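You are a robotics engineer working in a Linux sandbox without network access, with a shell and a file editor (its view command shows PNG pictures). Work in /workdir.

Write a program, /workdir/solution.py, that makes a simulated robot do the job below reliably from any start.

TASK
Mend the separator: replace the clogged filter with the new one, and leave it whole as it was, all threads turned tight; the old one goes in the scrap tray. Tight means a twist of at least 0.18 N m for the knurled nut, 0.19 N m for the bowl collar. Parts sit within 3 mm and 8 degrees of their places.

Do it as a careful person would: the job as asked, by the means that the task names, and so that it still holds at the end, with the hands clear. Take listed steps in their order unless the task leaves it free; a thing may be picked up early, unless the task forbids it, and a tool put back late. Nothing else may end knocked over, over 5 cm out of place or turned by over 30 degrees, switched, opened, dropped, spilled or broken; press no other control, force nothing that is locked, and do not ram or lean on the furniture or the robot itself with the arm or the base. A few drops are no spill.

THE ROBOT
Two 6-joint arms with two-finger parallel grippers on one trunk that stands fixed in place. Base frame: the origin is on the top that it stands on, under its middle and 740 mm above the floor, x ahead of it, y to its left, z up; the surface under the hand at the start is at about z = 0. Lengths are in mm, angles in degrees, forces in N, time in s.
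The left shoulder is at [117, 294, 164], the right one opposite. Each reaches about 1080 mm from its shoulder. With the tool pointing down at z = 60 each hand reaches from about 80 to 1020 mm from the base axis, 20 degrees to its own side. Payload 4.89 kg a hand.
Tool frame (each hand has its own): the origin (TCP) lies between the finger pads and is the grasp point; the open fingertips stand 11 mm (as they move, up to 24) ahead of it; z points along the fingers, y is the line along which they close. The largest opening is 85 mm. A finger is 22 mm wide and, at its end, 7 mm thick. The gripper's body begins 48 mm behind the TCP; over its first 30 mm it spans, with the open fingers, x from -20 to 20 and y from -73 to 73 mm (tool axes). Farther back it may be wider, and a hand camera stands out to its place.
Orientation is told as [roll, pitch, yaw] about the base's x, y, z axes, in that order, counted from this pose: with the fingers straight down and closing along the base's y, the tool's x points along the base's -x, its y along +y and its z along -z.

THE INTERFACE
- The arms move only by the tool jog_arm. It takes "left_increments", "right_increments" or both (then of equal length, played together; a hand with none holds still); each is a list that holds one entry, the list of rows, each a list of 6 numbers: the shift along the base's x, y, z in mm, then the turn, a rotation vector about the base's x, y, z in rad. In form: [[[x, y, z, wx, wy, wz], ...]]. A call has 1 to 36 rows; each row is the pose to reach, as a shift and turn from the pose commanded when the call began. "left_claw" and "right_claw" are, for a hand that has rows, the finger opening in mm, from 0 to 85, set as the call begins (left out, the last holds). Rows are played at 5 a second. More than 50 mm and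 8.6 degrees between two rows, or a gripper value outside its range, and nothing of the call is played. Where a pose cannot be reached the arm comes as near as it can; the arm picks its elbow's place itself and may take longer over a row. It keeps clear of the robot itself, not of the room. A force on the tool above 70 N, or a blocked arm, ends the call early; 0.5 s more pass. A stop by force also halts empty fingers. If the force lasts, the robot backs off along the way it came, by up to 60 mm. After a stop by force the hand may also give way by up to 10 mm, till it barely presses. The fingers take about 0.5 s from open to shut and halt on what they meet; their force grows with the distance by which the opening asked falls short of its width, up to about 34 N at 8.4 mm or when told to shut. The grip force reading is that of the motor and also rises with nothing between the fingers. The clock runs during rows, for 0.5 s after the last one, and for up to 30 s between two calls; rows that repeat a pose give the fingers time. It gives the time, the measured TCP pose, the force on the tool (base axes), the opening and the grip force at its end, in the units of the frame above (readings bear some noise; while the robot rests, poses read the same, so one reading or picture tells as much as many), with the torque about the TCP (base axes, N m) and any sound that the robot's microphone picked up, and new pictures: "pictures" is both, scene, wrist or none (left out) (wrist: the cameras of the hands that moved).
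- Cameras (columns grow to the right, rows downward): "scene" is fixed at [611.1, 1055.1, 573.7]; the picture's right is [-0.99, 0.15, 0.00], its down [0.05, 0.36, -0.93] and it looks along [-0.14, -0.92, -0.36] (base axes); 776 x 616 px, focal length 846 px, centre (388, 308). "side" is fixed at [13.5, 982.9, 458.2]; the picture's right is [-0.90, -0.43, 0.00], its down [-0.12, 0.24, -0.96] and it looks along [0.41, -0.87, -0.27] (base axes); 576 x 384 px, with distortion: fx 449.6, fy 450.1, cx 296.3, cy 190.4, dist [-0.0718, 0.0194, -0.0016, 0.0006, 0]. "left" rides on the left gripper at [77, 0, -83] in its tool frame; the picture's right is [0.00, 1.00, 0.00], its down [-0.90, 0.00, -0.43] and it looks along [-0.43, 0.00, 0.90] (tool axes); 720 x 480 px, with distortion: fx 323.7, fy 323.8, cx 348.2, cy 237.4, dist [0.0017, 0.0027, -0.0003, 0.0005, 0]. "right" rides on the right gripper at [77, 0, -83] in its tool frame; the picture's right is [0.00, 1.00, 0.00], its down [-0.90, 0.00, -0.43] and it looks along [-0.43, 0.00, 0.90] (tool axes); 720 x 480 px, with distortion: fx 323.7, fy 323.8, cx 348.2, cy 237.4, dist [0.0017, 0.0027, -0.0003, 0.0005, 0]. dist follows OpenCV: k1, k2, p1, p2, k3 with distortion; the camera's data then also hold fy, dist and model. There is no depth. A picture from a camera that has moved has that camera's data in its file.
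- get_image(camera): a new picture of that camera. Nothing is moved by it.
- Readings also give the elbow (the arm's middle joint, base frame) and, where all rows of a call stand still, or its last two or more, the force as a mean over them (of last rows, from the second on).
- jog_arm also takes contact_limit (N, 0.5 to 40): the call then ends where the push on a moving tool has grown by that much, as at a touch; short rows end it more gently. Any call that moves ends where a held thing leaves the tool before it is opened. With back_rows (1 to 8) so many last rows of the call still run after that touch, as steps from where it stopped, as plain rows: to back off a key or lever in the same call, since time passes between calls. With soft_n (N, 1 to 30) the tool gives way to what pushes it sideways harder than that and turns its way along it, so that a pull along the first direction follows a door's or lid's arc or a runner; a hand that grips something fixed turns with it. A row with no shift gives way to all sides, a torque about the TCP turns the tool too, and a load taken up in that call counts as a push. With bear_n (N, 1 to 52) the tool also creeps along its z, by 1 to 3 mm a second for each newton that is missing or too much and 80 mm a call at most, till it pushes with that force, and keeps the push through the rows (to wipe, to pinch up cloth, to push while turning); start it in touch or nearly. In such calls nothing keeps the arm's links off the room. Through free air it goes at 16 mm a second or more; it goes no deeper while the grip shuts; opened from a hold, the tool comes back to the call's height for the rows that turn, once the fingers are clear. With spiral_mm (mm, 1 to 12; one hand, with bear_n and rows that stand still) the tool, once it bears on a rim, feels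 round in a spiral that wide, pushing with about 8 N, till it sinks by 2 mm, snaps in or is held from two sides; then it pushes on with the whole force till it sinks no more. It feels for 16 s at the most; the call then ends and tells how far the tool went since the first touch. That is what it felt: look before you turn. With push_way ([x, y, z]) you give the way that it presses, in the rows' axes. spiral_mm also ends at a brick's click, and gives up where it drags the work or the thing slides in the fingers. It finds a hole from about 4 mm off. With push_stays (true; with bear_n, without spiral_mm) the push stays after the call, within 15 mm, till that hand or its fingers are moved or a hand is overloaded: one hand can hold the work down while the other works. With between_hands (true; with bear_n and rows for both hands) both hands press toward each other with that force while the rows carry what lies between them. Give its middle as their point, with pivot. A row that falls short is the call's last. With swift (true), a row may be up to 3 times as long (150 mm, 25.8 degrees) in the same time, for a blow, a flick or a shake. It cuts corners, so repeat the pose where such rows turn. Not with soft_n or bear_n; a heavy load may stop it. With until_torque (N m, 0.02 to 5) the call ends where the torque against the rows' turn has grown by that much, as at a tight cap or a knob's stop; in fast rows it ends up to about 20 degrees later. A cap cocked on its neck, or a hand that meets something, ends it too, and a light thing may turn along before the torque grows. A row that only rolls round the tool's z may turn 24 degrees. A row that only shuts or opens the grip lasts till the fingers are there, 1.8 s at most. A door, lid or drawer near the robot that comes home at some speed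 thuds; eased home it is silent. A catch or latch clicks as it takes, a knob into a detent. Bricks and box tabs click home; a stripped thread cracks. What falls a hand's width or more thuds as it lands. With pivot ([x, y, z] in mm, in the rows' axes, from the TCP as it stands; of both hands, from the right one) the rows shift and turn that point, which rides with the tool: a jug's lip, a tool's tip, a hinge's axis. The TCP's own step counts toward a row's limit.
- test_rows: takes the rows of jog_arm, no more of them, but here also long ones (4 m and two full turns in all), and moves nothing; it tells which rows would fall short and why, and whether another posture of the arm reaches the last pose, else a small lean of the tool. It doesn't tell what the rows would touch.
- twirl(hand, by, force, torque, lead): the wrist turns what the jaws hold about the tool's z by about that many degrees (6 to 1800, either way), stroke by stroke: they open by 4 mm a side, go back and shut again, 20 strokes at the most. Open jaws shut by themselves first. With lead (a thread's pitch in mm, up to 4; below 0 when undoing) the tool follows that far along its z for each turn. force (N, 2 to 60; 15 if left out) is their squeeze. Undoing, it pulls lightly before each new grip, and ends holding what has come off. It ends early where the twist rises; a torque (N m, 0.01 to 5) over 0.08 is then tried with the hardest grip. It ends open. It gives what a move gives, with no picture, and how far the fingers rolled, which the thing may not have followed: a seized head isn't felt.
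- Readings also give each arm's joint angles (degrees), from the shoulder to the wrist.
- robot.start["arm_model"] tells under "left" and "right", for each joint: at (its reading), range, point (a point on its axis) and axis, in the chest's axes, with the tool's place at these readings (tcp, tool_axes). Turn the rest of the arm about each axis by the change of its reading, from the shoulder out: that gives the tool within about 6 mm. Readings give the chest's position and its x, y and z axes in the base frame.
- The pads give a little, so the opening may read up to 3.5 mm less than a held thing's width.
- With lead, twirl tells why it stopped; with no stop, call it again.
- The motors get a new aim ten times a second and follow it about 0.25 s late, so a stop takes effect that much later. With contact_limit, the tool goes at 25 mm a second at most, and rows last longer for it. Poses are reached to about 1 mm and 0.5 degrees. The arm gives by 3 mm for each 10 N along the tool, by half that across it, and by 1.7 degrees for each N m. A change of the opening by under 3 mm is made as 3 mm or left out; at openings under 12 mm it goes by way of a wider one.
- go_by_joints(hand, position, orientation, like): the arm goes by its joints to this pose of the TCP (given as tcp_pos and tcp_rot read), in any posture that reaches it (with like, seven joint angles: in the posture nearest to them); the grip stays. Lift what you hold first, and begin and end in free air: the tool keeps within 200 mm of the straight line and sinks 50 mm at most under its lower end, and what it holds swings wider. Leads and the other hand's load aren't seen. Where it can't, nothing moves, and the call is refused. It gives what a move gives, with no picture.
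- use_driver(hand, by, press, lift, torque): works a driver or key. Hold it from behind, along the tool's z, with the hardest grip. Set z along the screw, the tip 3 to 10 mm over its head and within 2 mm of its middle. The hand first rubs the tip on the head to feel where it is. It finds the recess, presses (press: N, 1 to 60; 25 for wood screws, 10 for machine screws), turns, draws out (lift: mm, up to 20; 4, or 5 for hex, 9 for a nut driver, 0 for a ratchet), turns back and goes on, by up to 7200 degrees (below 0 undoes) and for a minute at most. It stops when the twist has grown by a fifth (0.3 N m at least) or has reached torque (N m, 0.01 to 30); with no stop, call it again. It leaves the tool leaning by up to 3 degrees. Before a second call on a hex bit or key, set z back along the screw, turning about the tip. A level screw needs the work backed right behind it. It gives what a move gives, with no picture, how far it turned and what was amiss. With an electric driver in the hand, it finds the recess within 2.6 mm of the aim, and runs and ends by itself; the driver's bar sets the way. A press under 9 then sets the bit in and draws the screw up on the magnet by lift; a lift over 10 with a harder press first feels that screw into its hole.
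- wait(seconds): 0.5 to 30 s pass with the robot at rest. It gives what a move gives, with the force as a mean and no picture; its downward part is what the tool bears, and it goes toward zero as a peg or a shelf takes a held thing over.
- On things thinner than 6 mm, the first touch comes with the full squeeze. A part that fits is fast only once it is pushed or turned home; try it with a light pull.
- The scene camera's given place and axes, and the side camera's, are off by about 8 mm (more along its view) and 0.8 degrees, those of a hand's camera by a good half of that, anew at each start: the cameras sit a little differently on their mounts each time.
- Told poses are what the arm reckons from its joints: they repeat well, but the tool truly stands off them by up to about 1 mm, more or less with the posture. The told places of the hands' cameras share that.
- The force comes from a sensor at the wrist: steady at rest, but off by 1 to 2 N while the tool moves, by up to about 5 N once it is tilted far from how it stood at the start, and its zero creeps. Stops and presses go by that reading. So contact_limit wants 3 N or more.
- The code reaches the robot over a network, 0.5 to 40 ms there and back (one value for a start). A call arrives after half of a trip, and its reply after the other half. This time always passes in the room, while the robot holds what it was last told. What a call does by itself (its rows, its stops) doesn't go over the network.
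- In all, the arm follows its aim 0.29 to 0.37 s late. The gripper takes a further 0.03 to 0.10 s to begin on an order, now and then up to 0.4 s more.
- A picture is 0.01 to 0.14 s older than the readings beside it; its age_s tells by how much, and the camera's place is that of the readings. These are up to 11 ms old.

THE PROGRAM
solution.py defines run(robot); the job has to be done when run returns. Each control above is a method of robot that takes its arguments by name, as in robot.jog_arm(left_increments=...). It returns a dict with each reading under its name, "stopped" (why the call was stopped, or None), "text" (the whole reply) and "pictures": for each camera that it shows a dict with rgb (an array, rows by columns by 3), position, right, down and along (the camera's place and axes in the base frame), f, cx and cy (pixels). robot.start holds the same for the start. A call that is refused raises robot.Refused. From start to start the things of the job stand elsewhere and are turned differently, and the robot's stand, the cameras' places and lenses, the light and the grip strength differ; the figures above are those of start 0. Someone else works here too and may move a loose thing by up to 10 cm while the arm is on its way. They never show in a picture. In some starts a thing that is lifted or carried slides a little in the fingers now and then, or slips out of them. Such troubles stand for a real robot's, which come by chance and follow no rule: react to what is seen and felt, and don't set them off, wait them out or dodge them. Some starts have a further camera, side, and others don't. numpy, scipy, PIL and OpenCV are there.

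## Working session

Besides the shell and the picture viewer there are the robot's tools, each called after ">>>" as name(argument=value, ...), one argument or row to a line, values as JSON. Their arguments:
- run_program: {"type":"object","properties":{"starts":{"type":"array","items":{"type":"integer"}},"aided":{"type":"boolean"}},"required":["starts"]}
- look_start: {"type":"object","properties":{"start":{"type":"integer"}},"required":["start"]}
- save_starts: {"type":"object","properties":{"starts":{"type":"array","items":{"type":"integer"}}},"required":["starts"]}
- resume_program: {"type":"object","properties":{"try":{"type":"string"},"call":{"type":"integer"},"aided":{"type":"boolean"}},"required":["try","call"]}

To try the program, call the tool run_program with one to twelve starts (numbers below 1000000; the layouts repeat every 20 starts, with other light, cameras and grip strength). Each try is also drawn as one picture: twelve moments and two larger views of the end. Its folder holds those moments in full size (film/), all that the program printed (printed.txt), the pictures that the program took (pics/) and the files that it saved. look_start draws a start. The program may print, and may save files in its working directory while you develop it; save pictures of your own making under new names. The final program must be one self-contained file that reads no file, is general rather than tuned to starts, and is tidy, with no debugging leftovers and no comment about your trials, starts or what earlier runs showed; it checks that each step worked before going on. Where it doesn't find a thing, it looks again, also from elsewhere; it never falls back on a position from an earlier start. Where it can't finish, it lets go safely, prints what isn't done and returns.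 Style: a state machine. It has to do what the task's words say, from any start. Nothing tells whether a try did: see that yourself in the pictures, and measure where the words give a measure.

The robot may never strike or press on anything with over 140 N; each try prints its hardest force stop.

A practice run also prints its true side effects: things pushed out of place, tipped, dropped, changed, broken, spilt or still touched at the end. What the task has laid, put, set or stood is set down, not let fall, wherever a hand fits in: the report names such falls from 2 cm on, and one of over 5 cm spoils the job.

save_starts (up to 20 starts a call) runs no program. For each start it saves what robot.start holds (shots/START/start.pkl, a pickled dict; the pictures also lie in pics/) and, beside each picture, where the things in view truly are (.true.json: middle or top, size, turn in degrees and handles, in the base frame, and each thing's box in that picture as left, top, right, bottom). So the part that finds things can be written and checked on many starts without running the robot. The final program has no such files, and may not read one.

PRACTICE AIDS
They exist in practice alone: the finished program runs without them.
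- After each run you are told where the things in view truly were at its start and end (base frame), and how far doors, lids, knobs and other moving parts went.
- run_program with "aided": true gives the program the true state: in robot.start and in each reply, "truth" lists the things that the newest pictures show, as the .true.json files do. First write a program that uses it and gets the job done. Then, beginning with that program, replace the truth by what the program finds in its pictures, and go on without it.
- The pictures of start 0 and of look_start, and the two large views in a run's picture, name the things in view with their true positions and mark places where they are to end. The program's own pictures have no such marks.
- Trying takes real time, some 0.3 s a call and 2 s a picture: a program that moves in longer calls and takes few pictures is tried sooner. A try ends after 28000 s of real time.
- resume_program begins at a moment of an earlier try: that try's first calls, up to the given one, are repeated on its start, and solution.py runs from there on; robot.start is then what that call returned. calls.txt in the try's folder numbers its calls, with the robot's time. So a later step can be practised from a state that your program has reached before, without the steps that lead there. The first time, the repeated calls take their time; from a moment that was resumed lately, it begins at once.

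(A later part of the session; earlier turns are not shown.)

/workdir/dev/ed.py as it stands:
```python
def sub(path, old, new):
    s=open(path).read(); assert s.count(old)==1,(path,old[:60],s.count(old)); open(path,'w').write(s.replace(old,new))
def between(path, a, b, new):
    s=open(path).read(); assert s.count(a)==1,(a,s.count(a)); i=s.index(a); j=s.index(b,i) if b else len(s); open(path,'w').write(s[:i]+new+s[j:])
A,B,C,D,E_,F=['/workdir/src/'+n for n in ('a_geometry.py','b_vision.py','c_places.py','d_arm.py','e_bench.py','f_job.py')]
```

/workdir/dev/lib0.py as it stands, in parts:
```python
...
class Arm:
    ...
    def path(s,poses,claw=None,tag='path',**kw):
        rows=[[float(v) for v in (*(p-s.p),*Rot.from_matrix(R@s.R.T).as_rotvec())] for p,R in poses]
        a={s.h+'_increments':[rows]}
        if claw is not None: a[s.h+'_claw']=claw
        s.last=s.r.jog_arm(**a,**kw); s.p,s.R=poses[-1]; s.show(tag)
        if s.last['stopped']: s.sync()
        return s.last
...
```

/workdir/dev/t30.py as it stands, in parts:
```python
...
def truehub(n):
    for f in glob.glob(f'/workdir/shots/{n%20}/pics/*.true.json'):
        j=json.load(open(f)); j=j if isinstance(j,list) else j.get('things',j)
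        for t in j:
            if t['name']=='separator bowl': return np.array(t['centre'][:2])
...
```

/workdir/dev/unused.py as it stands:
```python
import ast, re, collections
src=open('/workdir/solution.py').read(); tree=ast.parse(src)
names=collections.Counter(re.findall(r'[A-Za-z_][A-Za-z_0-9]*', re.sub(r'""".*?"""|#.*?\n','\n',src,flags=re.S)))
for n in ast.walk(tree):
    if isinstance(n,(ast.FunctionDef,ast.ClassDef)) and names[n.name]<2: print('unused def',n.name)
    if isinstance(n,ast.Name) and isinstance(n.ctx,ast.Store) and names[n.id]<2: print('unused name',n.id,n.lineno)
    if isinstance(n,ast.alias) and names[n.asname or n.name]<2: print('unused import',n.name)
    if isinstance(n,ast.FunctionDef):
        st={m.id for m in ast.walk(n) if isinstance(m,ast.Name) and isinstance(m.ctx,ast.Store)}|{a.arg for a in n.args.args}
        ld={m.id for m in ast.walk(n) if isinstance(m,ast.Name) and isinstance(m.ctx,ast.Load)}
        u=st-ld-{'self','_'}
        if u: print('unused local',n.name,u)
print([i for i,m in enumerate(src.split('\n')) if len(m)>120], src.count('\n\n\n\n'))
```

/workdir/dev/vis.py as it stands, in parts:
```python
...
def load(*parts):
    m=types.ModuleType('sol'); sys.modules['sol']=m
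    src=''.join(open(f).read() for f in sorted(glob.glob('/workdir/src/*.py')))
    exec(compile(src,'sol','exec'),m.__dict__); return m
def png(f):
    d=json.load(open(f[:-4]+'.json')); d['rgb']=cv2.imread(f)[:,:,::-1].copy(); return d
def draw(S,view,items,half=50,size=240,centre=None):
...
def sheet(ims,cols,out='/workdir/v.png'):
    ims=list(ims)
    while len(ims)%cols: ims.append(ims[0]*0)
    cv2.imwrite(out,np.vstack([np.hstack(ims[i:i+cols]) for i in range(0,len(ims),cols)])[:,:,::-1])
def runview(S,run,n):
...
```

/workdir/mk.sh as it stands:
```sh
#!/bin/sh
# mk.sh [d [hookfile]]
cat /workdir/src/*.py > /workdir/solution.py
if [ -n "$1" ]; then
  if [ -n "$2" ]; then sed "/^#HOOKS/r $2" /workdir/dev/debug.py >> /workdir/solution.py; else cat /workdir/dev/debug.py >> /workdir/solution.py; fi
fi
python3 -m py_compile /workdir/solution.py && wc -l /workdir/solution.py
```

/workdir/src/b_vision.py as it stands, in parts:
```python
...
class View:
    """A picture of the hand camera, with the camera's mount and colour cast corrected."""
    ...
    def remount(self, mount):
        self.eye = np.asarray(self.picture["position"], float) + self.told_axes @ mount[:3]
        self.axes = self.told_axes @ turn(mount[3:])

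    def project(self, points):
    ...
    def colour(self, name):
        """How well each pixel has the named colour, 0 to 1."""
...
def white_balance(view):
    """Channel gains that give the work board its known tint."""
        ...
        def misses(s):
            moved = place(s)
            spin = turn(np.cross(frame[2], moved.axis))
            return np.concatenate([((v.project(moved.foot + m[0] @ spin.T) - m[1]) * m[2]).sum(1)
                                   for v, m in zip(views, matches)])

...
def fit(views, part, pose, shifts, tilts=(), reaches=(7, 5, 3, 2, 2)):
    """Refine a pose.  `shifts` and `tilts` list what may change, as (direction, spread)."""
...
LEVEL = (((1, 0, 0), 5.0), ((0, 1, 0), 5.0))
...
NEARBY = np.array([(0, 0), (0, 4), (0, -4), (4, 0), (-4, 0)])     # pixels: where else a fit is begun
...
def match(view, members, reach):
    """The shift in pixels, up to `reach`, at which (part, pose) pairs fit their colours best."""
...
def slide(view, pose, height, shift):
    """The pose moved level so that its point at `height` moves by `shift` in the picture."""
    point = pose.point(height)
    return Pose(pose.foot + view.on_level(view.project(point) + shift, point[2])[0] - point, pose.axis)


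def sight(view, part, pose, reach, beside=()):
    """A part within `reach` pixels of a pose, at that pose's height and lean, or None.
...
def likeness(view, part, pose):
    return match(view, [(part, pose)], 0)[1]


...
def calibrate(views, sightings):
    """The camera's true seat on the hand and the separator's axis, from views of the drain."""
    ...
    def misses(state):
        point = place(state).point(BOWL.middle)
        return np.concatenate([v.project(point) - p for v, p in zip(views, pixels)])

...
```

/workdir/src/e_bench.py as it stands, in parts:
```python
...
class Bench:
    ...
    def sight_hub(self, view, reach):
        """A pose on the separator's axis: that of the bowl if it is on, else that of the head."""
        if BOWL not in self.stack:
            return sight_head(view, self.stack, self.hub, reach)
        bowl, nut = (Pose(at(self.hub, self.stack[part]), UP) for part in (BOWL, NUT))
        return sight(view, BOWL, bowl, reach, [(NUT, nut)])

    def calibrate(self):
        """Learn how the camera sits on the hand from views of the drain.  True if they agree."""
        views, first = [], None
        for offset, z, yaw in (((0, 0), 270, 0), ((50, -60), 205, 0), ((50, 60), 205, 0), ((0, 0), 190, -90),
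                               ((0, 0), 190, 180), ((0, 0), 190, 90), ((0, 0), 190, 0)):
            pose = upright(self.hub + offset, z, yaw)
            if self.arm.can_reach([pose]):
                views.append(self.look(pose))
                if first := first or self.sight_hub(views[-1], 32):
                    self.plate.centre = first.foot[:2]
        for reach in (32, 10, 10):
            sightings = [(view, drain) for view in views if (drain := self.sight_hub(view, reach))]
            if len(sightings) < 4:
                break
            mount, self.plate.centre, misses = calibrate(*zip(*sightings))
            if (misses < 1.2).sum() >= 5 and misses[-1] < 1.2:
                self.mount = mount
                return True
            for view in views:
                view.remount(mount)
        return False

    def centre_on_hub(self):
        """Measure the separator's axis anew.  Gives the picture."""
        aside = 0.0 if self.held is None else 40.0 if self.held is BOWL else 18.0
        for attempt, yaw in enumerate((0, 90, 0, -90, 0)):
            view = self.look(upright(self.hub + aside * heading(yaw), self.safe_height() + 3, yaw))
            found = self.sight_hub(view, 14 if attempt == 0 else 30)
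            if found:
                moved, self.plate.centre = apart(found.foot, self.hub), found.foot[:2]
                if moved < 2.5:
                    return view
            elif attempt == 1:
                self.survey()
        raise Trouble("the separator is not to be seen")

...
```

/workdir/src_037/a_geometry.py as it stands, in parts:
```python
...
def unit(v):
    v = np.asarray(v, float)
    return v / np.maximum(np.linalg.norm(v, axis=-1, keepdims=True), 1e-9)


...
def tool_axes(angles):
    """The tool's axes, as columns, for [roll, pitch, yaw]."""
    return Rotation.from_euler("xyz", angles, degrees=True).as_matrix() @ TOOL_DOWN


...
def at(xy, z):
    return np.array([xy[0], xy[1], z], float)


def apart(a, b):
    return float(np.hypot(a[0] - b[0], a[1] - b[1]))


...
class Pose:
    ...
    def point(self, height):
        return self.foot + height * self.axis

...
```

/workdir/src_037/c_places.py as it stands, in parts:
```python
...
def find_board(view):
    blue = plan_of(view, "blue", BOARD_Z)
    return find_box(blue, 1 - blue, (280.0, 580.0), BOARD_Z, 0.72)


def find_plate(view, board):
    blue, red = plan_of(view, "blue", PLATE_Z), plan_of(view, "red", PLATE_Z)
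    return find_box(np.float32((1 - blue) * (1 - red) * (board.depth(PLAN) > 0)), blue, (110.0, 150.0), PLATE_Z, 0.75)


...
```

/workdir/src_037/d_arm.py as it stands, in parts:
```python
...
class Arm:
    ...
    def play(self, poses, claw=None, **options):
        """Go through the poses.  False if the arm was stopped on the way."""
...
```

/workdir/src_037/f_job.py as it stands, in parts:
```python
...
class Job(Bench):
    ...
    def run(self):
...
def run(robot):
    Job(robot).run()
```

>>> resume_program(
  try="038_start8000",
  call=279,
)

```text
start 8000: the program ran to its end; ended at 798 s after 210 calls; force stops 0; side effects: trap baffle is still touched; picture: runs/043_start8000/film.png
truly, at the start (base frame, mm): vane ring middle [290.0, 145.0, 72.0], turned -90.0 degrees; new filter middle [166.0, 42.0, 22.0], turned 57.0 degrees; baffle disc middle [290.0, 145.0, 108.0], turned -86.0 degrees; separator bowl middle [290.0, 145.0, 108.0], turned -90.0 degrees; knurled nut middle [290.0, 145.0, 119.0], turned -90.0 degrees; bowl collar middle [290.0, 145.0, 62.0], turned -90.0 degrees; clogged filter middle [290.0, 145.0, 90.0], turned -90.0 degrees; trap scrap top [251.0, -43.0, 12.0], turned 168.0 degrees; separator leaflet middle [551.0, 160.0, 133.0], turned -89.0 degrees; separator head middle [290.0, 145.0, 68.0], turned -90.0 degrees; work board middle [290.0, 145.0, 4.0], turned -90.0 degrees; scrap tray middle [251.0, -43.0, 19.0], turned 168.0 degrees
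truly, at the end (base frame, mm): vane ring middle [288.0, 144.0, 72.0], turned -93.0 degrees; new filter middle [288.0, 143.0, 90.0], turned 61.0 degrees; baffle disc middle [288.0, 142.0, 170.0], turned -167.0 degrees; separator bowl middle [288.0, 304.0, 54.0], turned -89.0 degrees; knurled nut middle [392.0, 144.0, 14.0], turned 44.0 degrees; bowl collar middle [288.0, 304.0, 18.0], turned 45.0 degrees; clogged filter middle [252.0, -44.0, 26.0], turned -90.0 degrees; trap scrap top [251.0, -43.0, 12.0], turned 168.0 degrees; separator head middle [288.0, 143.0, 68.0], turned -90.0 degrees; work board middle [290.0, 145.0, 4.0], turned -90.0 degrees; scrap tray middle [251.0, -43.0, 19.0], turned 168.0 degrees; separator leaflet middle [551.0, 160.0, 133.0], turned -89.0 degrees
(0, 1) True [288.67 142.71] [0.] [ 0.  0. 25.]
(-1, 1) True [288.68 142.72] [22.5 -0.3] [ 0.  0. 25.]
(-1.3, 0.7) True [288.55 142.69] [21.5  0.4] [ 0.  0. 25.]
(0, 1.3) True [288.44 142.79] [22.7 -0.3] [ 0.  0. 25.]
(-0.5, 1.2) True [288.48 142.77] [22.7 -0.4] [ 0.  0. 25.]
(-1, -1) True [288.46 142.84] [-0.3] [ 0.  0. 25.]
(-1.6, 0) True [288.2  142.57] [ 8.1 -0.5] [ 0.  0. 25.]
(-2.4, 0) True [287.93 142.7 ] [22.7 22.8 22.9 22.8 -0.5] [ 0.  0. 25.]
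(1.3, 0) True [288.21 142.6 ] [22.7 22.7 22.6 -0.1] [ 0.  0. 25.]
(0, 2) False [288.5  142.79] [22.6 21.7 22.8 22.6 22.5] [ 0.  0. 25.]
(0, -2) True [288.5  142.71] [22.4 22.6 -0.4] [ 0.  0. 25.]
(1, 1) True [288.35 142.81] [ 8.1  8.   8.2 -0.2] [ 0.  0. 25.]
(-1.5, 1.5) True [288.48 142.92] [22.3 -0.7] [ 0.  0. 25.]
(4, 0) False [288.79 142.92] [22.3 22.3 22.1 22.4 22.2] [ 0.  0. 25.]
(0, 0) True [288.43 142.91] [-0.3] [ 0.  0. 25.]
80 wrapped: every row is in reach
80 unwrapped: every row is in reach
90 wrapped: every row is in reach
90 unwrapped: every row is in reach
100 wrapped: right hand would fall short: row 4, 5 (row 4: joint 6 at its end (1 is at the shoulder); short by 1.0 mm and 140.0 degrees; another posture of the arm reaches the last pose)
100 unwrapped: every row is in reach
180 wrapped: right hand would fall short: row 4, 5, 6 (row 4: joint 6 at its end (1 is at the shoulder); short by 1.0 mm and 113.0 degrees; another posture of the arm reaches the last pose)
180 unwrapped: every row is in reach
```

```bash
cd /workdir && python3 - <<'E'
import sys; sys.path.insert(0,'dev')
from ed import *
between(D,'    def rows(self, poses):','    def play(','''    def rows(self, poses):
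        """Poses as shifts and turns from the present aim; a turn may run on past 180 degrees."""
        back, rows, last = tool_axes(self.aim[3:]).T, [], np.zeros(3)
        for pose in poses:
            short = Rotation.from_matrix(tool_axes(pose[3:]) @ back).as_rotvec()
            long = short - 2 * np.pi * unit(short)
            last = long if np.linalg.norm(long - last) < np.linalg.norm(short - last) else short
            rows.append([*(pose[:3] - self.aim[:3]), *last])
        return {f"{self.side}_increments": [np.array(rows).tolist()]}

''')
E
python3 dev/unused.py; ./mk.sh d; df -h /workdir | tail -1
```

```text
[1668, 1674, 1685] 0
1745 /workdir/solution.py
/dev/vda        252G  4.3G   77G   6% /
```

>>> run_program(
  starts=[215391,64,67,66,71,72],
)

```text
start 215391: the program ran to its end; ended at 1018 s after 485 calls; force stops 0; side effects: none; picture: runs/044_start215391/film.png
truly, at the start (base frame, mm): vane ring middle [390.0, -5.0, 72.0], turned -90.0 degrees; new filter middle [262.0, -165.0, 22.0], turned 124.0 degrees; baffle disc middle [390.0, -5.0, 108.0], turned -86.0 degrees; separator bowl middle [390.0, -5.0, 108.0], turned -90.0 degrees; knurled nut middle [390.0, -5.0, 119.0], turned -90.0 degrees; bowl collar middle [390.0, -5.0, 62.0], turned -90.0 degrees; clogged filter middle [390.0, -5.0, 90.0], turned -90.0 degrees; trap scrap top [349.0, -173.0, 12.0], turned -8.0 degrees; separator leaflet middle [643.0, 4.0, 133.0], turned -90.0 degrees; separator head middle [390.0, -5.0, 68.0], turned -90.0 degrees; work board middle [390.0, -5.0, 4.0], turned -90.0 degrees; scrap tray middle [349.0, -173.0, 19.0], turned -8.0 degrees
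truly, at the end (base frame, mm): vane ring middle [390.0, -6.0, 72.0], turned -92.0 degrees; new filter middle [389.0, -7.0, 90.0], turned 120.0 degrees; baffle disc middle [390.0, -6.0, 108.0], turned -75.0 degrees; separator bowl middle [390.0, -6.0, 107.0], turned -90.0 degrees; knurled nut middle [390.0, -6.0, 119.0], turned -12.0 degrees; bowl collar middle [390.0, -6.0, 61.0], turned -17.0 degrees; clogged filter middle [348.0, -173.0, 26.0], turned -90.0 degrees; trap scrap top [349.0, -173.0, 12.0], turned -8.0 degrees; separator head middle [390.0, -6.0, 68.0], turned -90.0 degrees; work board middle [390.0, -5.0, 4.0], turned -90.0 degrees; separator leaflet middle [643.0, 4.0, 133.0], turned -90.0 degrees; scrap tray middle [349.0, -173.0, 19.0], turned -8.0 degrees
In remove_bowl: the separator is not to be seen
The knurled nut is tight at 0.35 N m.
The bowl collar is tight at 0.45 N m.
The separator is mended and the clogged filter is in the scrap tray.

start 64: the program ran to its end; ended at 952 s after 481 calls; force stops 0; side effects: none; picture: runs/044_start64/film.png
truly, at the start (base frame, mm): vane ring middle [340.0, 95.0, 72.0], turned -90.0 degrees; new filter middle [207.0, 8.0, 22.0], turned -142.0 degrees; baffle disc middle [340.0, 95.0, 108.0], turned -86.0 degrees; separator bowl middle [340.0, 95.0, 108.0], turned -90.0 degrees; knurled nut middle [340.0, 95.0, 119.0], turned -90.0 degrees; bowl collar middle [340.0, 95.0, 62.0], turned -90.0 degrees; clogged filter middle [340.0, 95.0, 90.0], turned -90.0 degrees; trap scrap top [400.0, -125.0, 12.0], turned -90.0 degrees; separator leaflet middle [600.0, 95.0, 133.0], turned -90.0 degrees; scrap tray middle [400.0, -125.0, 19.0], turned -90.0 degrees; separator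 head middle [340.0, 95.0, 68.0], turned -90.0 degrees; work board middle [340.0, 95.0, 4.0], turned -90.0 degrees
truly, at the end (base frame, mm): vane ring middle [338.0, 91.0, 72.0], turned -91.0 degrees; new filter middle [338.0, 91.0, 90.0], turned -143.0 degrees; baffle disc middle [338.0, 92.0, 108.0], turned -92.0 degrees; separator bowl middle [338.0, 92.0, 107.0], turned -89.0 degrees; knurled nut middle [338.0, 91.0, 119.0], turned 4.0 degrees; bowl collar middle [338.0, 91.0, 61.0], turned -16.0 degrees; clogged filter middle [400.0, -124.0, 26.0], turned -90.0 degrees; trap scrap top [400.0, -125.0, 12.0], turned -90.0 degrees; separator head middle [338.0, 91.0, 68.0], turned -90.0 degrees; work board middle [340.0, 95.0, 4.0], turned -90.0 degrees; separator leaflet middle [600.0, 95.0, 133.0], turned -90.0 degrees; scrap tray middle [400.0, -125.0, 19.0], turned -90.0 degrees
The knurled nut is tight at 0.34 N m.
The bowl collar is tight at 0.44 N m.
The separator is mended and the clogged filter is in the scrap tray.

start 67: the program ran to its end; ended at 915 s after 459 calls; force stops 0; side effects: none; picture: runs/044_start67/film.png
truly, at the start (base frame, mm): vane ring middle [290.0, 45.0, 72.0], turned -90.0 degrees; new filter middle [192.0, 33.0, 22.0], turned 151.0 degrees; baffle disc middle [290.0, 45.0, 108.0], turned -86.0 degrees; separator bowl middle [290.0, 45.0, 108.0], turned -90.0 degrees; knurled nut middle [290.0, 45.0, 119.0], turned -90.0 degrees; bowl collar middle [290.0, 45.0, 62.0], turned -90.0 degrees; clogged filter middle [290.0, 45.0, 90.0], turned -90.0 degrees; trap scrap top [350.0, -175.0, 12.0], turned -90.0 degrees; separator leaflet middle [556.0, 58.0, 133.0], turned -91.0 degrees;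 scrap tray middle [350.0, -175.0, 19.0], turned -90.0 degrees
truly, at the end (base frame, mm): vane ring middle [290.0, 44.0, 72.0], turned -91.0 degrees; new filter middle [289.0, 44.0, 90.0], turned 149.0 degrees; baffle disc middle [289.0, 44.0, 108.0], turned -86.0 degrees; separator bowl middle [289.0, 44.0, 107.0], turned -89.0 degrees; knurled nut middle [289.0, 44.0, 119.0], turned 3.0 degrees; bowl collar middle [289.0, 44.0, 61.0], turned -9.0 degrees; clogged filter middle [350.0, -176.0, 26.0], turned -90.0 degrees; trap scrap top [350.0, -174.0, 12.0], turned -90.0 degrees; separator head middle [289.0, 44.0, 68.0], turned -90.0 degrees; work board middle [290.0, 46.0, 4.0], turned -90.0 degrees; separator leaflet middle [556.0, 58.0, 133.0], turned -91.0 degrees; scrap tray middle [350.0, -174.0, 19.0], turned -90.0 degrees
The knurled nut is tight at 0.32 N m.
The bowl collar is tight at 0.48 N m.
The separator is mended and the clogged filter is in the scrap tray.

start 66: the program ran to its end; ended at 927 s after 462 calls; force stops 0; side effects: none; picture: runs/044_start66/film.png
truly, at the start (base frame, mm): vane ring middle [390.0, -5.0, 72.0], turned -90.0 degrees; new filter middle [330.0, -136.0, 22.0], turned 45.0 degrees; baffle disc middle [390.0, -5.0, 108.0], turned -86.0 degrees; separator bowl middle [390.0, -5.0, 108.0], turned -90.0 degrees; knurled nut middle [390.0, -5.0, 119.0], turned -90.0 degrees; bowl collar middle [390.0, -5.0, 62.0], turned -90.0 degrees; clogged filter middle [390.0, -5.0, 90.0], turned -90.0 degrees; trap scrap top [450.0, -225.0, 12.0], turned -90.0 degrees; scrap tray middle [450.0, -225.0, 19.0], turned -90.0 degrees; separator leaflet middle [655.0, -3.0, 133.0], turned -91.0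 degrees; separator head middle [390.0, -5.0, 68.0], turned -90.0 degrees; work board middle [390.0, -5.0, 4.0], turned -90.0 degrees
truly, at the end (base frame, mm): vane ring middle [387.0, -7.0, 72.0], turned -92.0 degrees; new filter middle [387.0, -7.0, 90.0], turned 42.0 degrees; baffle disc middle [386.0, -7.0, 108.0], turned -92.0 degrees; separator bowl middle [386.0, -7.0, 107.0], turned -90.0 degrees; knurled nut middle [387.0, -7.0, 119.0], turned 2.0 degrees; bowl collar middle [387.0, -7.0, 61.0], turned -19.0 degrees; clogged filter middle [448.0, -224.0, 26.0], turned -91.0 degrees; trap scrap top [450.0, -224.0, 12.0], turned -90.0 degrees; separator head middle [387.0, -7.0, 68.0], turned -90.0 degrees; work board middle [390.0, -4.0, 4.0], turned -90.0 degrees; separator leaflet middle [655.0, -3.0, 133.0], turned -91.0 degrees; scrap tray middle [450.0, -224.0, 19.0], turned -90.0 degrees
The knurled nut is tight at 0.35 N m.
The bowl collar is tight at 0.47 N m.
The separator is mended and the clogged filter is in the scrap tray.

start 71: the program ran to its end; ended at 961 s after 464 calls; force stops 0; side effects: none; picture: runs/044_start71/film.png
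truly, at the start (base frame, mm): vane ring middle [390.0, -5.0, 72.0], turned -90.0 degrees; new filter middle [262.0, -165.0, 22.0], turned 124.0 degrees; baffle disc middle [390.0, -5.0, 108.0], turned -86.0 degrees; separator bowl middle [390.0, -5.0, 108.0], turned -90.0 degrees; knurled nut middle [390.0, -5.0, 119.0], turned -90.0 degrees; bowl collar middle [390.0, -5.0, 62.0], turned -90.0 degrees; clogged filter middle [390.0, -5.0, 90.0], turned -90.0 degrees; trap scrap top [349.0, -173.0, 12.0], turned -8.0 degrees; separator leaflet middle [643.0, 4.0, 133.0], turned -90.0 degrees; separator head middle [390.0, -5.0, 68.0], turned -90.0 degrees; work board middle [390.0, -5.0, 4.0], turned -90.0 degrees
truly, at the end (base frame, mm): vane ring middle [390.0, -6.0, 72.0], turned -92.0 degrees; new filter middle [389.0, -6.0, 90.0], turned 120.0 degrees; baffle disc middle [390.0, -6.0, 108.0], turned -76.0 degrees; separator bowl middle [389.0, -6.0, 107.0], turned -90.0 degrees; knurled nut middle [389.0, -6.0, 119.0], turned -15.0 degrees; bowl collar middle [389.0, -6.0, 61.0], turned -9.0 degrees; clogged filter middle [349.0, -172.0, 26.0], turned -90.0 degrees; trap scrap top [349.0, -172.0, 12.0], turned -8.0 degrees; separator head middle [389.0, -6.0, 68.0], turned -90.0 degrees; work board middle [390.0, -4.0, 4.0], turned -90.0 degrees; separator leaflet middle [643.0, 4.0, 133.0], turned -90.0 degrees; scrap tray middle [349.0, -172.0, 19.0], turned -8.0 degrees
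The knurled nut is tight at 0.39 N m.
The bowl collar is tight at 0.48 N m.
The separator is mended and the clogged filter is in the scrap tray.

start 72: the program ran to its end; ended at 1054 s after 526 calls; force stops 0; side effects: none; picture: runs/044_start72/film.png
truly, at the start (base frame, mm): vane ring middle [390.0, -5.0, 72.0], turned -90.0 degrees; new filter middle [267.0, -151.0, 22.0], turned 170.0 degrees; baffle disc middle [390.0, -5.0, 108.0], turned -86.0 degrees; separator bowl middle [390.0, -5.0, 108.0], turned -90.0 degrees; knurled nut middle [390.0, -5.0, 119.0], turned -90.0 degrees; bowl collar middle [390.0, -5.0, 62.0], turned -90.0 degrees; clogged filter middle [390.0, -5.0, 90.0], turned -90.0 degrees; trap scrap top [450.0, -225.0, 12.0], turned -90.0 degrees; separator leaflet middle [655.0, -20.0, 133.0], turned -89.0 degrees; separator head middle [390.0, -5.0, 68.0], turned -90.0 degrees; work board middle [390.0, -5.0, 4.0], turned -90.0 degrees; scrap tray middle [450.0, -225.0, 19.0], turned -90.0 degrees
truly, at the end (base frame, mm): vane ring middle [390.0, -5.0, 72.0], turned -92.0 degrees; new filter middle [390.0, -5.0, 90.0], turned 179.0 degrees; baffle disc middle [390.0, -4.0, 108.0], turned -90.0 degrees; separator bowl middle [390.0, -5.0, 107.0], turned -91.0 degrees; knurled nut middle [390.0, -5.0, 119.0], turned -10.0 degrees; bowl collar middle [390.0, -5.0, 61.0], turned -12.0 degrees; clogged filter middle [450.0, -223.0, 26.0], turned -95.0 degrees; trap scrap top [451.0, -224.0, 12.0], turned -90.0 degrees; separator head middle [390.0, -5.0, 68.0], turned -90.0 degrees; work board middle [391.0, -4.0, 4.0], turned -90.0 degrees; separator leaflet middle [655.0, -20.0, 133.0], turned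 -89.0 degrees; scrap tray middle [451.0, -224.0, 19.0], turned -90.0 degrees
In fit_filter: the part has slipped from the fingers
The knurled nut is tight at 0.37 N m.
The bowl collar is tight at 0.52 N m.
The separator is mended and the clogged filter is in the scrap tray.
```

```bash
cd /workdir && ./mk.sh && grep -h "calibrate" runs/044_*/log.txt | cut -c1-200; sed -n '1,/== undo_nut/p' runs/044_start215391/log.txt | cut -c1-170; grep -h "sink" runs/044_*/log.txt | awk '{print $3,$5,$6}' | tr '\n' ';'
```

```text
1670 /workdir/solution.py
24/8    calibrate () -> True [389.8  -5.6] mount [-5.04213, -2.77858, -12.71471, -0.003, 0.00112, -0.01044] gains [0.98, 0.987, 1.021]
24/8    calibrate () -> True [340.3  95. ] mount [-0.12563, 1.81577, 0.50716, -0.00636, 0.00446, -0.00342] gains [1.024, 0.972, 0.977]
25/8    calibrate () -> True [390.2  -5.3] mount [-0.9148, 1.92882, 5.0008, 0.0025, -0.00265, 0.00158] gains [1.004, 0.99, 0.996]
24/8    calibrate () -> True [290.3  45.2] mount [-2.44678, 0.1793, -6.20703, -0.00137, 0.00117, -0.00419] gains [1.011, 1.001, 0.989]
25/8    calibrate () -> True [389.7  -4.7] mount [2.6011, -1.94353, -0.4452, -0.00041, -0.00885, 0.00152] gains [0.984, 0.996, 1.016]
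25/8    calibrate () -> True [390.4  -4.8] mount [-2.12853, -2.88626, -2.32431, -0.00066, 0.00655, 0.00213] gains [1.01, 1.006, 0.99]
0/0 == park 0.0
1/0 == prepare 0.0
24/8    calibrate () -> True [389.8  -5.6] mount [-5.04213, -2.77858, -12.71471, -0.003, 0.00112, -0.01044] gains [0.98, 0.987, 1.021]
39/13    examine (new filter [ 262. -162.   30.]) -> P([ 261.4 -165.2    8. ] t0.0 ax[0. 0.] s0.97 c0) 
39/13 == undo_collar 64.4
45/16    centre_on_hub () -> view [390.2  -5.6]
89/16    comes_free () -> True n2 0.8 0.4
91/16 == remove_bowl 198.1
101/21    TROUBLE the separator is not to be seen
101/21 == back_off 224.0
103/21 == remove_bowl 227.3
105/22    centre_on_hub () -> view [387.1  -6.2]
108/22    close_in (bowl P([387.1  -6.2  62.5] t0.0 ax[0. 0.] s0.00 c0) G([387.1  -6.2 118.5   0.    0.    0. ] c0)) -> True w42.0 P([ 0.3 -0.  56.8] t180.0 ax[0. 0.] s0.
110/22    take_off (bowl) -> True n1 0.6
116/24    check_grip (view) -> None [-2.9 -0.  56.8]
118/24    ! 253.2 touch [381.5, 152.4, 65.2] [-0.1, 0.1, 0.8] 42.0
121/25    lower ([384. 152.   8.] 0.00) -> True 
121/25 == undo_nut 258.1
(76.00) True 75.9;(104.00) True 103.7;(120.43) True 120.3;(62.50) True 62.0;(76.00) True 75.9;(104.00) True 103.9;(120.43) True 120.3;(62.50) True 62.0;(76.00) True 76.0;(104.00) True 104.1;(120.43) True 120.5;(62.50) True 62.0;(76.00) True 75.8;(104.00) True 104.3;(120.43) True 120.5;(62.50) True 62.0;(76.00) True 75.6;(104.00) True 104.1;(120.43) True 120.1;(62.50) True 61.9;(76.00) True 76.0;(104.00) True 104.1;(120.43) True 120.4;(62.50) True 62.2;
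```

```bash
cd /workdir/dev && cat > t32.py <<'E'
from vis import *
S=load(); np.set_printoptions(precision=1,suppress=True,linewidth=200)
ims=[]
hub=np.array([390.,-5.7])
for n in (13,14,15,16,17,18,19,20,21):
    v=runview(S,'044_start215391',n+1)
    bowl,nut=S.Pose(S.at(hub,62.5),S.UP),S.Pose(S.at(hub,113),S.UP)
    d=S.sight(v,S.BOWL,bowl,14,[(S.NUT,nut)])
    t=S.fit([v],S.BOWL,bowl,S.LEVEL,reaches=(2,2))
    print(n,v.tcp,d and (d.foot[:2],round(d.support,2),round(S.likeness(v,S.BOWL,d),2)),'| true',t.foot[:2],round(t.support,2),round(S.likeness(v,S.BOWL,t),2), S.match(v,[(S.BOWL,bowl),(S.NUT,nut)],14), S.match(v,[(S.BOWL,bowl)],14))
    if n in (13,14,16,17,19,21):
        ims.append(draw(S,v,[(S.BOWL,d or bowl)],half=60,size=300))
        c=v.project(bowl.point(85)).astype(int); mp=v.colour('brass')[c[1]-60:c[1]+60,c[0]-60:c[0]+60]
        ims.append(cv2.resize(np.dstack([np.uint8(mp*255)]*3),(300,300)))
sheet(ims,4)
E
python3 t32.py
```

```text
13 [390.   -5.1 190. ] (array([386.7,  -5.8]), 0.57, 0.63) | true [389.8  -5.6] 0.96 0.56 (array([ 0., -9.]), 0.5006606578826904) (array([ 0., -9.]), 0.6791251301765442)
14 [387.   -5.7 190. ] (array([389.6,  -5.6]), 0.97, 0.81) | true [389.7  -5.6] 1.0 0.81 (array([1., 0.]), 0.7381774187088013) (array([1., 0.]), 0.8038864135742188)
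15 [389.5  -5.  190.3] (array([390.2,  -5.6]), 0.97, 0.62) | true [390.2  -5.6] 0.96 0.62 (array([ 0., -2.]), 0.5284096002578735) (array([ 0., -2.]), 0.6583467125892639)
16 [390.5  -6.  190.7] (array([387.1,  -6.3]), 0.57, 0.62) | true [390.  -6.] 0.99 0.55 (array([-1., -6.]), 0.49777185916900635) (array([-1., -9.]), 0.6342507600784302)
17 [387.2  -5.9 189.8] (array([389.8,  -6. ]), 0.93, 0.86) | true [389.8  -6. ] 0.93 0.87 (array([1., 0.]), 0.7588789463043213) (array([ 0., -1.]), 0.8344063758850098)
18 [389.6  -6.1 190.2] (array([386.8,  -6.3]), 0.57, 0.62) | true [389.8  -6.1] 0.97 0.55 (array([-1., -7.]), 0.500646710395813) (array([-1., -9.]), 0.6445427536964417)
19 [387.8  -6.3 190.2] (array([389.8,  -6.3]), 0.91, 0.88) | true [389.7  -5.8] 0.89 0.89 (array([-1.,  1.]), 0.7994283437728882) (array([0., 0.]), 0.8913550972938538)
20 [389.5  -6.1 189.9] (array([386.9,  -6.2]), 0.54, 0.6) | true [390.  -6.] 0.93 0.57 (array([ 0., -6.]), 0.4858938455581665) (array([-1., -9.]), 0.6333503127098083)
21 [387.6  -6.8 190.7] (array([387.1,  -6.2]), 0.61, 0.61) | true [390.2  -5.9] 0.96 0.57 (array([-1., -5.]), 0.49184945225715637) (array([-1., -9.]), 0.6321603059768677)
```

View /workdir/v.png

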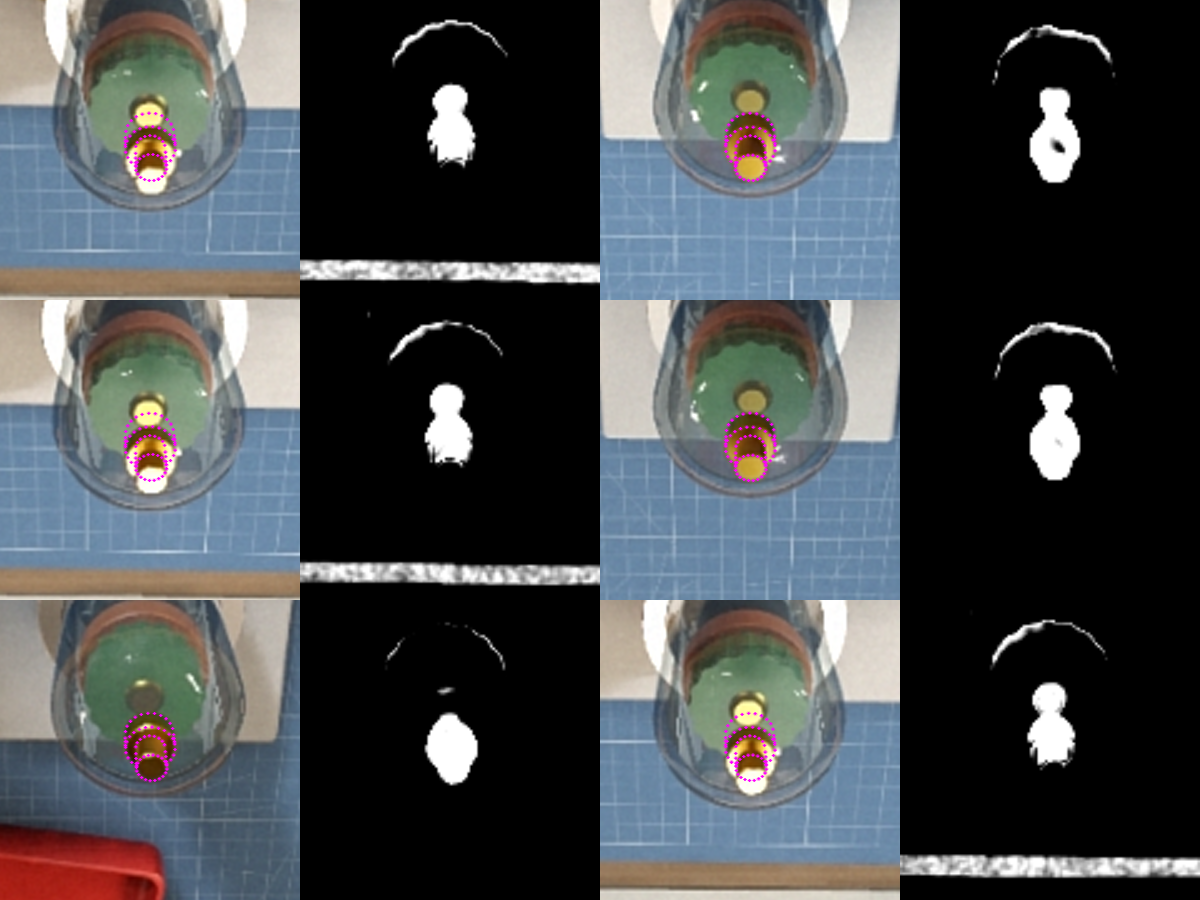

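```bash
cd /workdir && cat > dev/t33.py <<'E'
from vis import *
from multiprocessing import Pool
from t30 import truehub
S=load(); np.set_printoptions(precision=1,suppress=True,linewidth=200)
def one(run):
    fs=sorted(glob.glob(f'{run}/pics/*_right.png'),key=lambda f:int(f.split('/')[-1].split('_')[0]))[1:10]
    P=[png(f) for f in fs]; n=next(i for i in range(5,9) if P[i]['right'][1]>.9)
    g=S.white_balance(S.View(P[0])); v=S.View(P[0],None,g); hub=S.find_plate(v,S.find_board(v)).centre
    views=[S.View(p,None,g) for p in P[1:n+1]]
    see=lambda v,r,h: S.sight(v,S.BOWL,S.Pose(S.at(h,62.5),S.UP),r,[(S.NUT,S.Pose(S.at(h,113),S.UP))])
    hub=see(views[0],32,hub).foot[:2]; T=truehub(int(run.split('start')[-1]))
    for k,r in enumerate((32,10,10)):
        seen=[(v,d) for v in views if (d:=see(v,r,hub))]
        m,hub,miss=S.calibrate(*zip(*seen))
        for v in views: v.remount(m)
        if (miss<1.2).sum()>=5 and miss[-1]<1.2: break
    rng=np.random.default_rng(1)
    errs=[S.apart(d.foot,hub) if (d:=see(v,14,hub+rng.uniform(-3,3,2))) else 9 for v in views for _ in range(3)]
    return run.split('/')[-1],k,np.linalg.norm(hub-T),miss.max(),sum(e>1 for e in errs),len(errs)
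if __name__=='__main__':
    res=Pool(8).map(one,[r for b in sys.argv[1:] for r in sorted(glob.glob(f'/workdir/runs/{b}_start*')) if glob.glob(r+'/pics/004*')])
    R=np.array([r[1:] for r in res]); print(len(R),'mean',R.mean(0).round(2).tolist(),'max',R.max(0).round(2).tolist(),'bad',R[:,3].sum(),'of',R[:,4].sum())
    for r in res:
        if r[1] or r[2]>.8 or r[3]>1.2 or r[4]: print(r[0],np.array(r[1:]))
E
(cd dev && python3 t33.py 037 038 044) && python3 - <<'E'
import sys; sys.path.insert(0,'dev')
from ed import *
between(B,'''    pose = slide(view, pose, part.middle, match(view, [(part, pose), *beside], reach)[0])''','''    best = max(tries, key=lambda p: p.support + 0.5 * likeness''','''    shown = slide(view, pose, part.middle, match(view, [(part, pose), *beside], reach)[0])
    if beside:
        shown = slide(view, shown, part.middle, match(view, [(part, shown)], 6)[0])
    seeds = [pose] + [slide(view, shown, part.middle, start) for start in (*NEARBY, *2 * NEARBY[1:])]
    tries = [fit([view], part, seed, LEVEL, reaches=(3, 2, 2)) for seed in seeds]
''')
E
(cd dev && python3 t33.py 037 038 044 && python3 t32.py | cut -c1-90)
```

```text
22 mean [0.09, 0.42, 0.4, 0.09, 17.32] max [1.0, 1.0, 0.85, 2.0, 21.0] bad 2.0 of 381.0
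037_start62 [ 0.   1.   0.3  0.  18. ]
037_start63 [ 0.   1.   0.2  0.  18. ]
038_start215391 [ 1.   0.3  0.2  0.  15. ]
044_start215391 [ 1.   0.7  0.8  2.  21. ]
22 mean [0.0, 0.45, 0.45, 0.14, 17.32] max [0.0, 1.0, 1.26, 3.0, 21.0] bad 3.0 of 381.0
037_start62 [ 0.   1.   0.3  0.  18. ]
037_start63 [ 0.   1.   0.2  0.  18. ]
038_start215391 [ 0.   0.9  0.8  3.  15. ]
044_start215391 [ 0.   0.7  1.3  0.  21. ]
13 [390.   -5.1 190. ] (array([389.8,  -5.6]), 0.96, 0.56) | true [389.8  -5.6] 0.96 0.56 
14 [387.   -5.7 190. ] (array([389.6,  -5.6]), 0.97, 0.81) | true [389.7  -5.6] 1.0 0.81 (
15 [389.5  -5.  190.3] (array([390.2,  -5.6]), 0.97, 0.62) | true [390.2  -5.6] 0.96 0.62 
16 [390.5  -6.  190.7] (array([390. ,  -6.1]), 0.99, 0.55) | true [390.  -6.] 0.99 0.55 (a
17 [387.2  -5.9 189.8] (array([389.8,  -6. ]), 0.93, 0.87) | true [389.8  -6. ] 0.93 0.87 
18 [389.6  -6.1 190.2] (array([389.8,  -6.1]), 0.97, 0.55) | true [389.8  -6.1] 0.97 0.55 
19 [387.8  -6.3 190.2] (array([389.8,  -6.3]), 0.91, 0.88) | true [389.7  -5.8] 0.89 0.89 
20 [389.5  -6.1 189.9] (array([390.,  -6.]), 0.93, 0.57) | true [390.  -6.] 0.93 0.57 (arr
21 [387.6  -6.8 190.7] (array([390.2,  -5.9]), 0.96, 0.57) | true [390.2  -5.9] 0.96 0.57 
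```

```bash
cd /workdir && python3 - <<'E'
import sys; sys.path.insert(0,'dev')
from ed import *
between(E_,'''        for reach in (32, 10, 10):''','''    def centre_on_hub''','''        assumed = self.mount
        for reach in (32, 10, 10):
            sightings = [(view, drain) for view in views if (drain := self.sight_hub(view, reach))]
            if len(sightings) < 4:
                break
            mount, self.plate.centre, misses = calibrate(*zip(*sightings))
            if (misses < 1.2).sum() >= 5 and misses[-1] < 1.2 and np.linalg.norm(mount - assumed) < 7:
                self.mount = mount
                return True
            assumed = mount
            for view in views:
                view.remount(assumed)
        return False

''')
sub('dev/t33.py',"    for k,r in enumerate((32,10,10)):\n","    m=np.zeros(6)\n    for k,r in enumerate((32,10,10)):\n        m0=m\n")
sub('dev/t33.py',"and miss[-1]<1.2: break","and miss[-1]<1.2 and np.linalg.norm(m-m0)<7: break")
E
(cd dev && python3 t33.py 037 038 044); ./mk.sh; python3 dev/unused.py; rm -rf src_045; cp -r src src_045; sed -n '/== fit_filter/,/== fit_baffle/p' runs/044_start72/log.txt | cut -c1-150
```

```text
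22 mean [0.23, 0.44, 0.39, 0.0, 17.32] max [1.0, 1.0, 0.86, 0.0, 21.0] bad 0.0 of 381.0
037_start62 [ 0.   1.   0.3  0.  18. ]
037_start63 [ 0.   1.   0.2  0.  18. ]
037_start69 [ 1.   0.3  0.3  0.  15. ]
038_start215391 [ 1.   0.7  0.2  0.  15. ]
038_start529074 [ 1.   0.1  0.9  0.  18. ]
038_start713896 [ 1.   0.3  0.3  0.  15. ]
044_start215391 [ 1.   0.8  0.5  0.  21. ]
1673 /workdir/solution.py
[] 0
200/30 == fit_filter 419.5
206/32    examine (new filter [ 267.5 -150.8   22.5]) -> P([ 267.7 -150.6    8. ] t0.0 ax[0. 0.] s0.98 c0) 
211/33    close_in (new filter P([ 268.  -150.8    8. ] t0.0 ax[0. 0.] s0.97 c0) G([ 268.  -150.8   39.     0.    -0.     0. ] c0)) -> True w25.5 P([-
213/33    ! 443.1 stopped in row 5 the held thing left the tool; the commanded pose is now the measured one [267.8, -150.4, 145.2] [0.4, 0.3, -1.3] 0.
213/33 == find_dropped 443.1
220/35    on_stem (new filter) -> None 
220/35 == fit_filter 457.9
244/43    examine (new filter [ 180. -102.   14.]) -> P([ 184.8 -114.5   13. ] t89.9 ax[-17.2  54.7] s0.92 c0) 
250/44    close_in (new filter P([ 184.7 -114.8   13. ] t89.9 ax[-17.2  54.7] s0.93 c0) G([176.4 -88.4  24.6   0.   49.9 107.4] c11)) -> True w25.2 P(
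257/46    check_grip (view) -> None [ 9.2  0.  28.3]
259/46    ! 516.7 touch [496.3, -19.3, 36.0] [-1.6, 2.7, 1.6] 25.2
262/47    lower ([496.  -8.   8.] 90.00) -> True 
262/47 == fit_filter 520.9
268/49    examine (new filter [496.3  -8.   22.5]) -> P([496.6  -7.6   8. ] t0.0 ax[0. 0.] s0.95 c0) 
273/50    close_in (new filter P([496.6  -7.3   8. ] t0.0 ax[0. 0.] s0.96 c0) G([496.6  -7.3  39.    0.   -0.   15. ] c0)) -> True w25.9 P([ 0.2 -0.  
276/51    centre_on_hub () -> view [390.4  -5. ]
276/51    check_grip (view) -> None [ 0.2 -0.  31. ]
280/51    ! 559.9 touch [390.3, -4.7, 107.0] [0.0, 0.4, 0.0] 25.9
280/51    sink (76.00) -> True 76.0
286/53    on_stem (new filter) -> P([390.   -4.7  76.1] t0.0 ax[0. 0.] s0.85 c0) 
286/53 == fit_baffle 572.0
```

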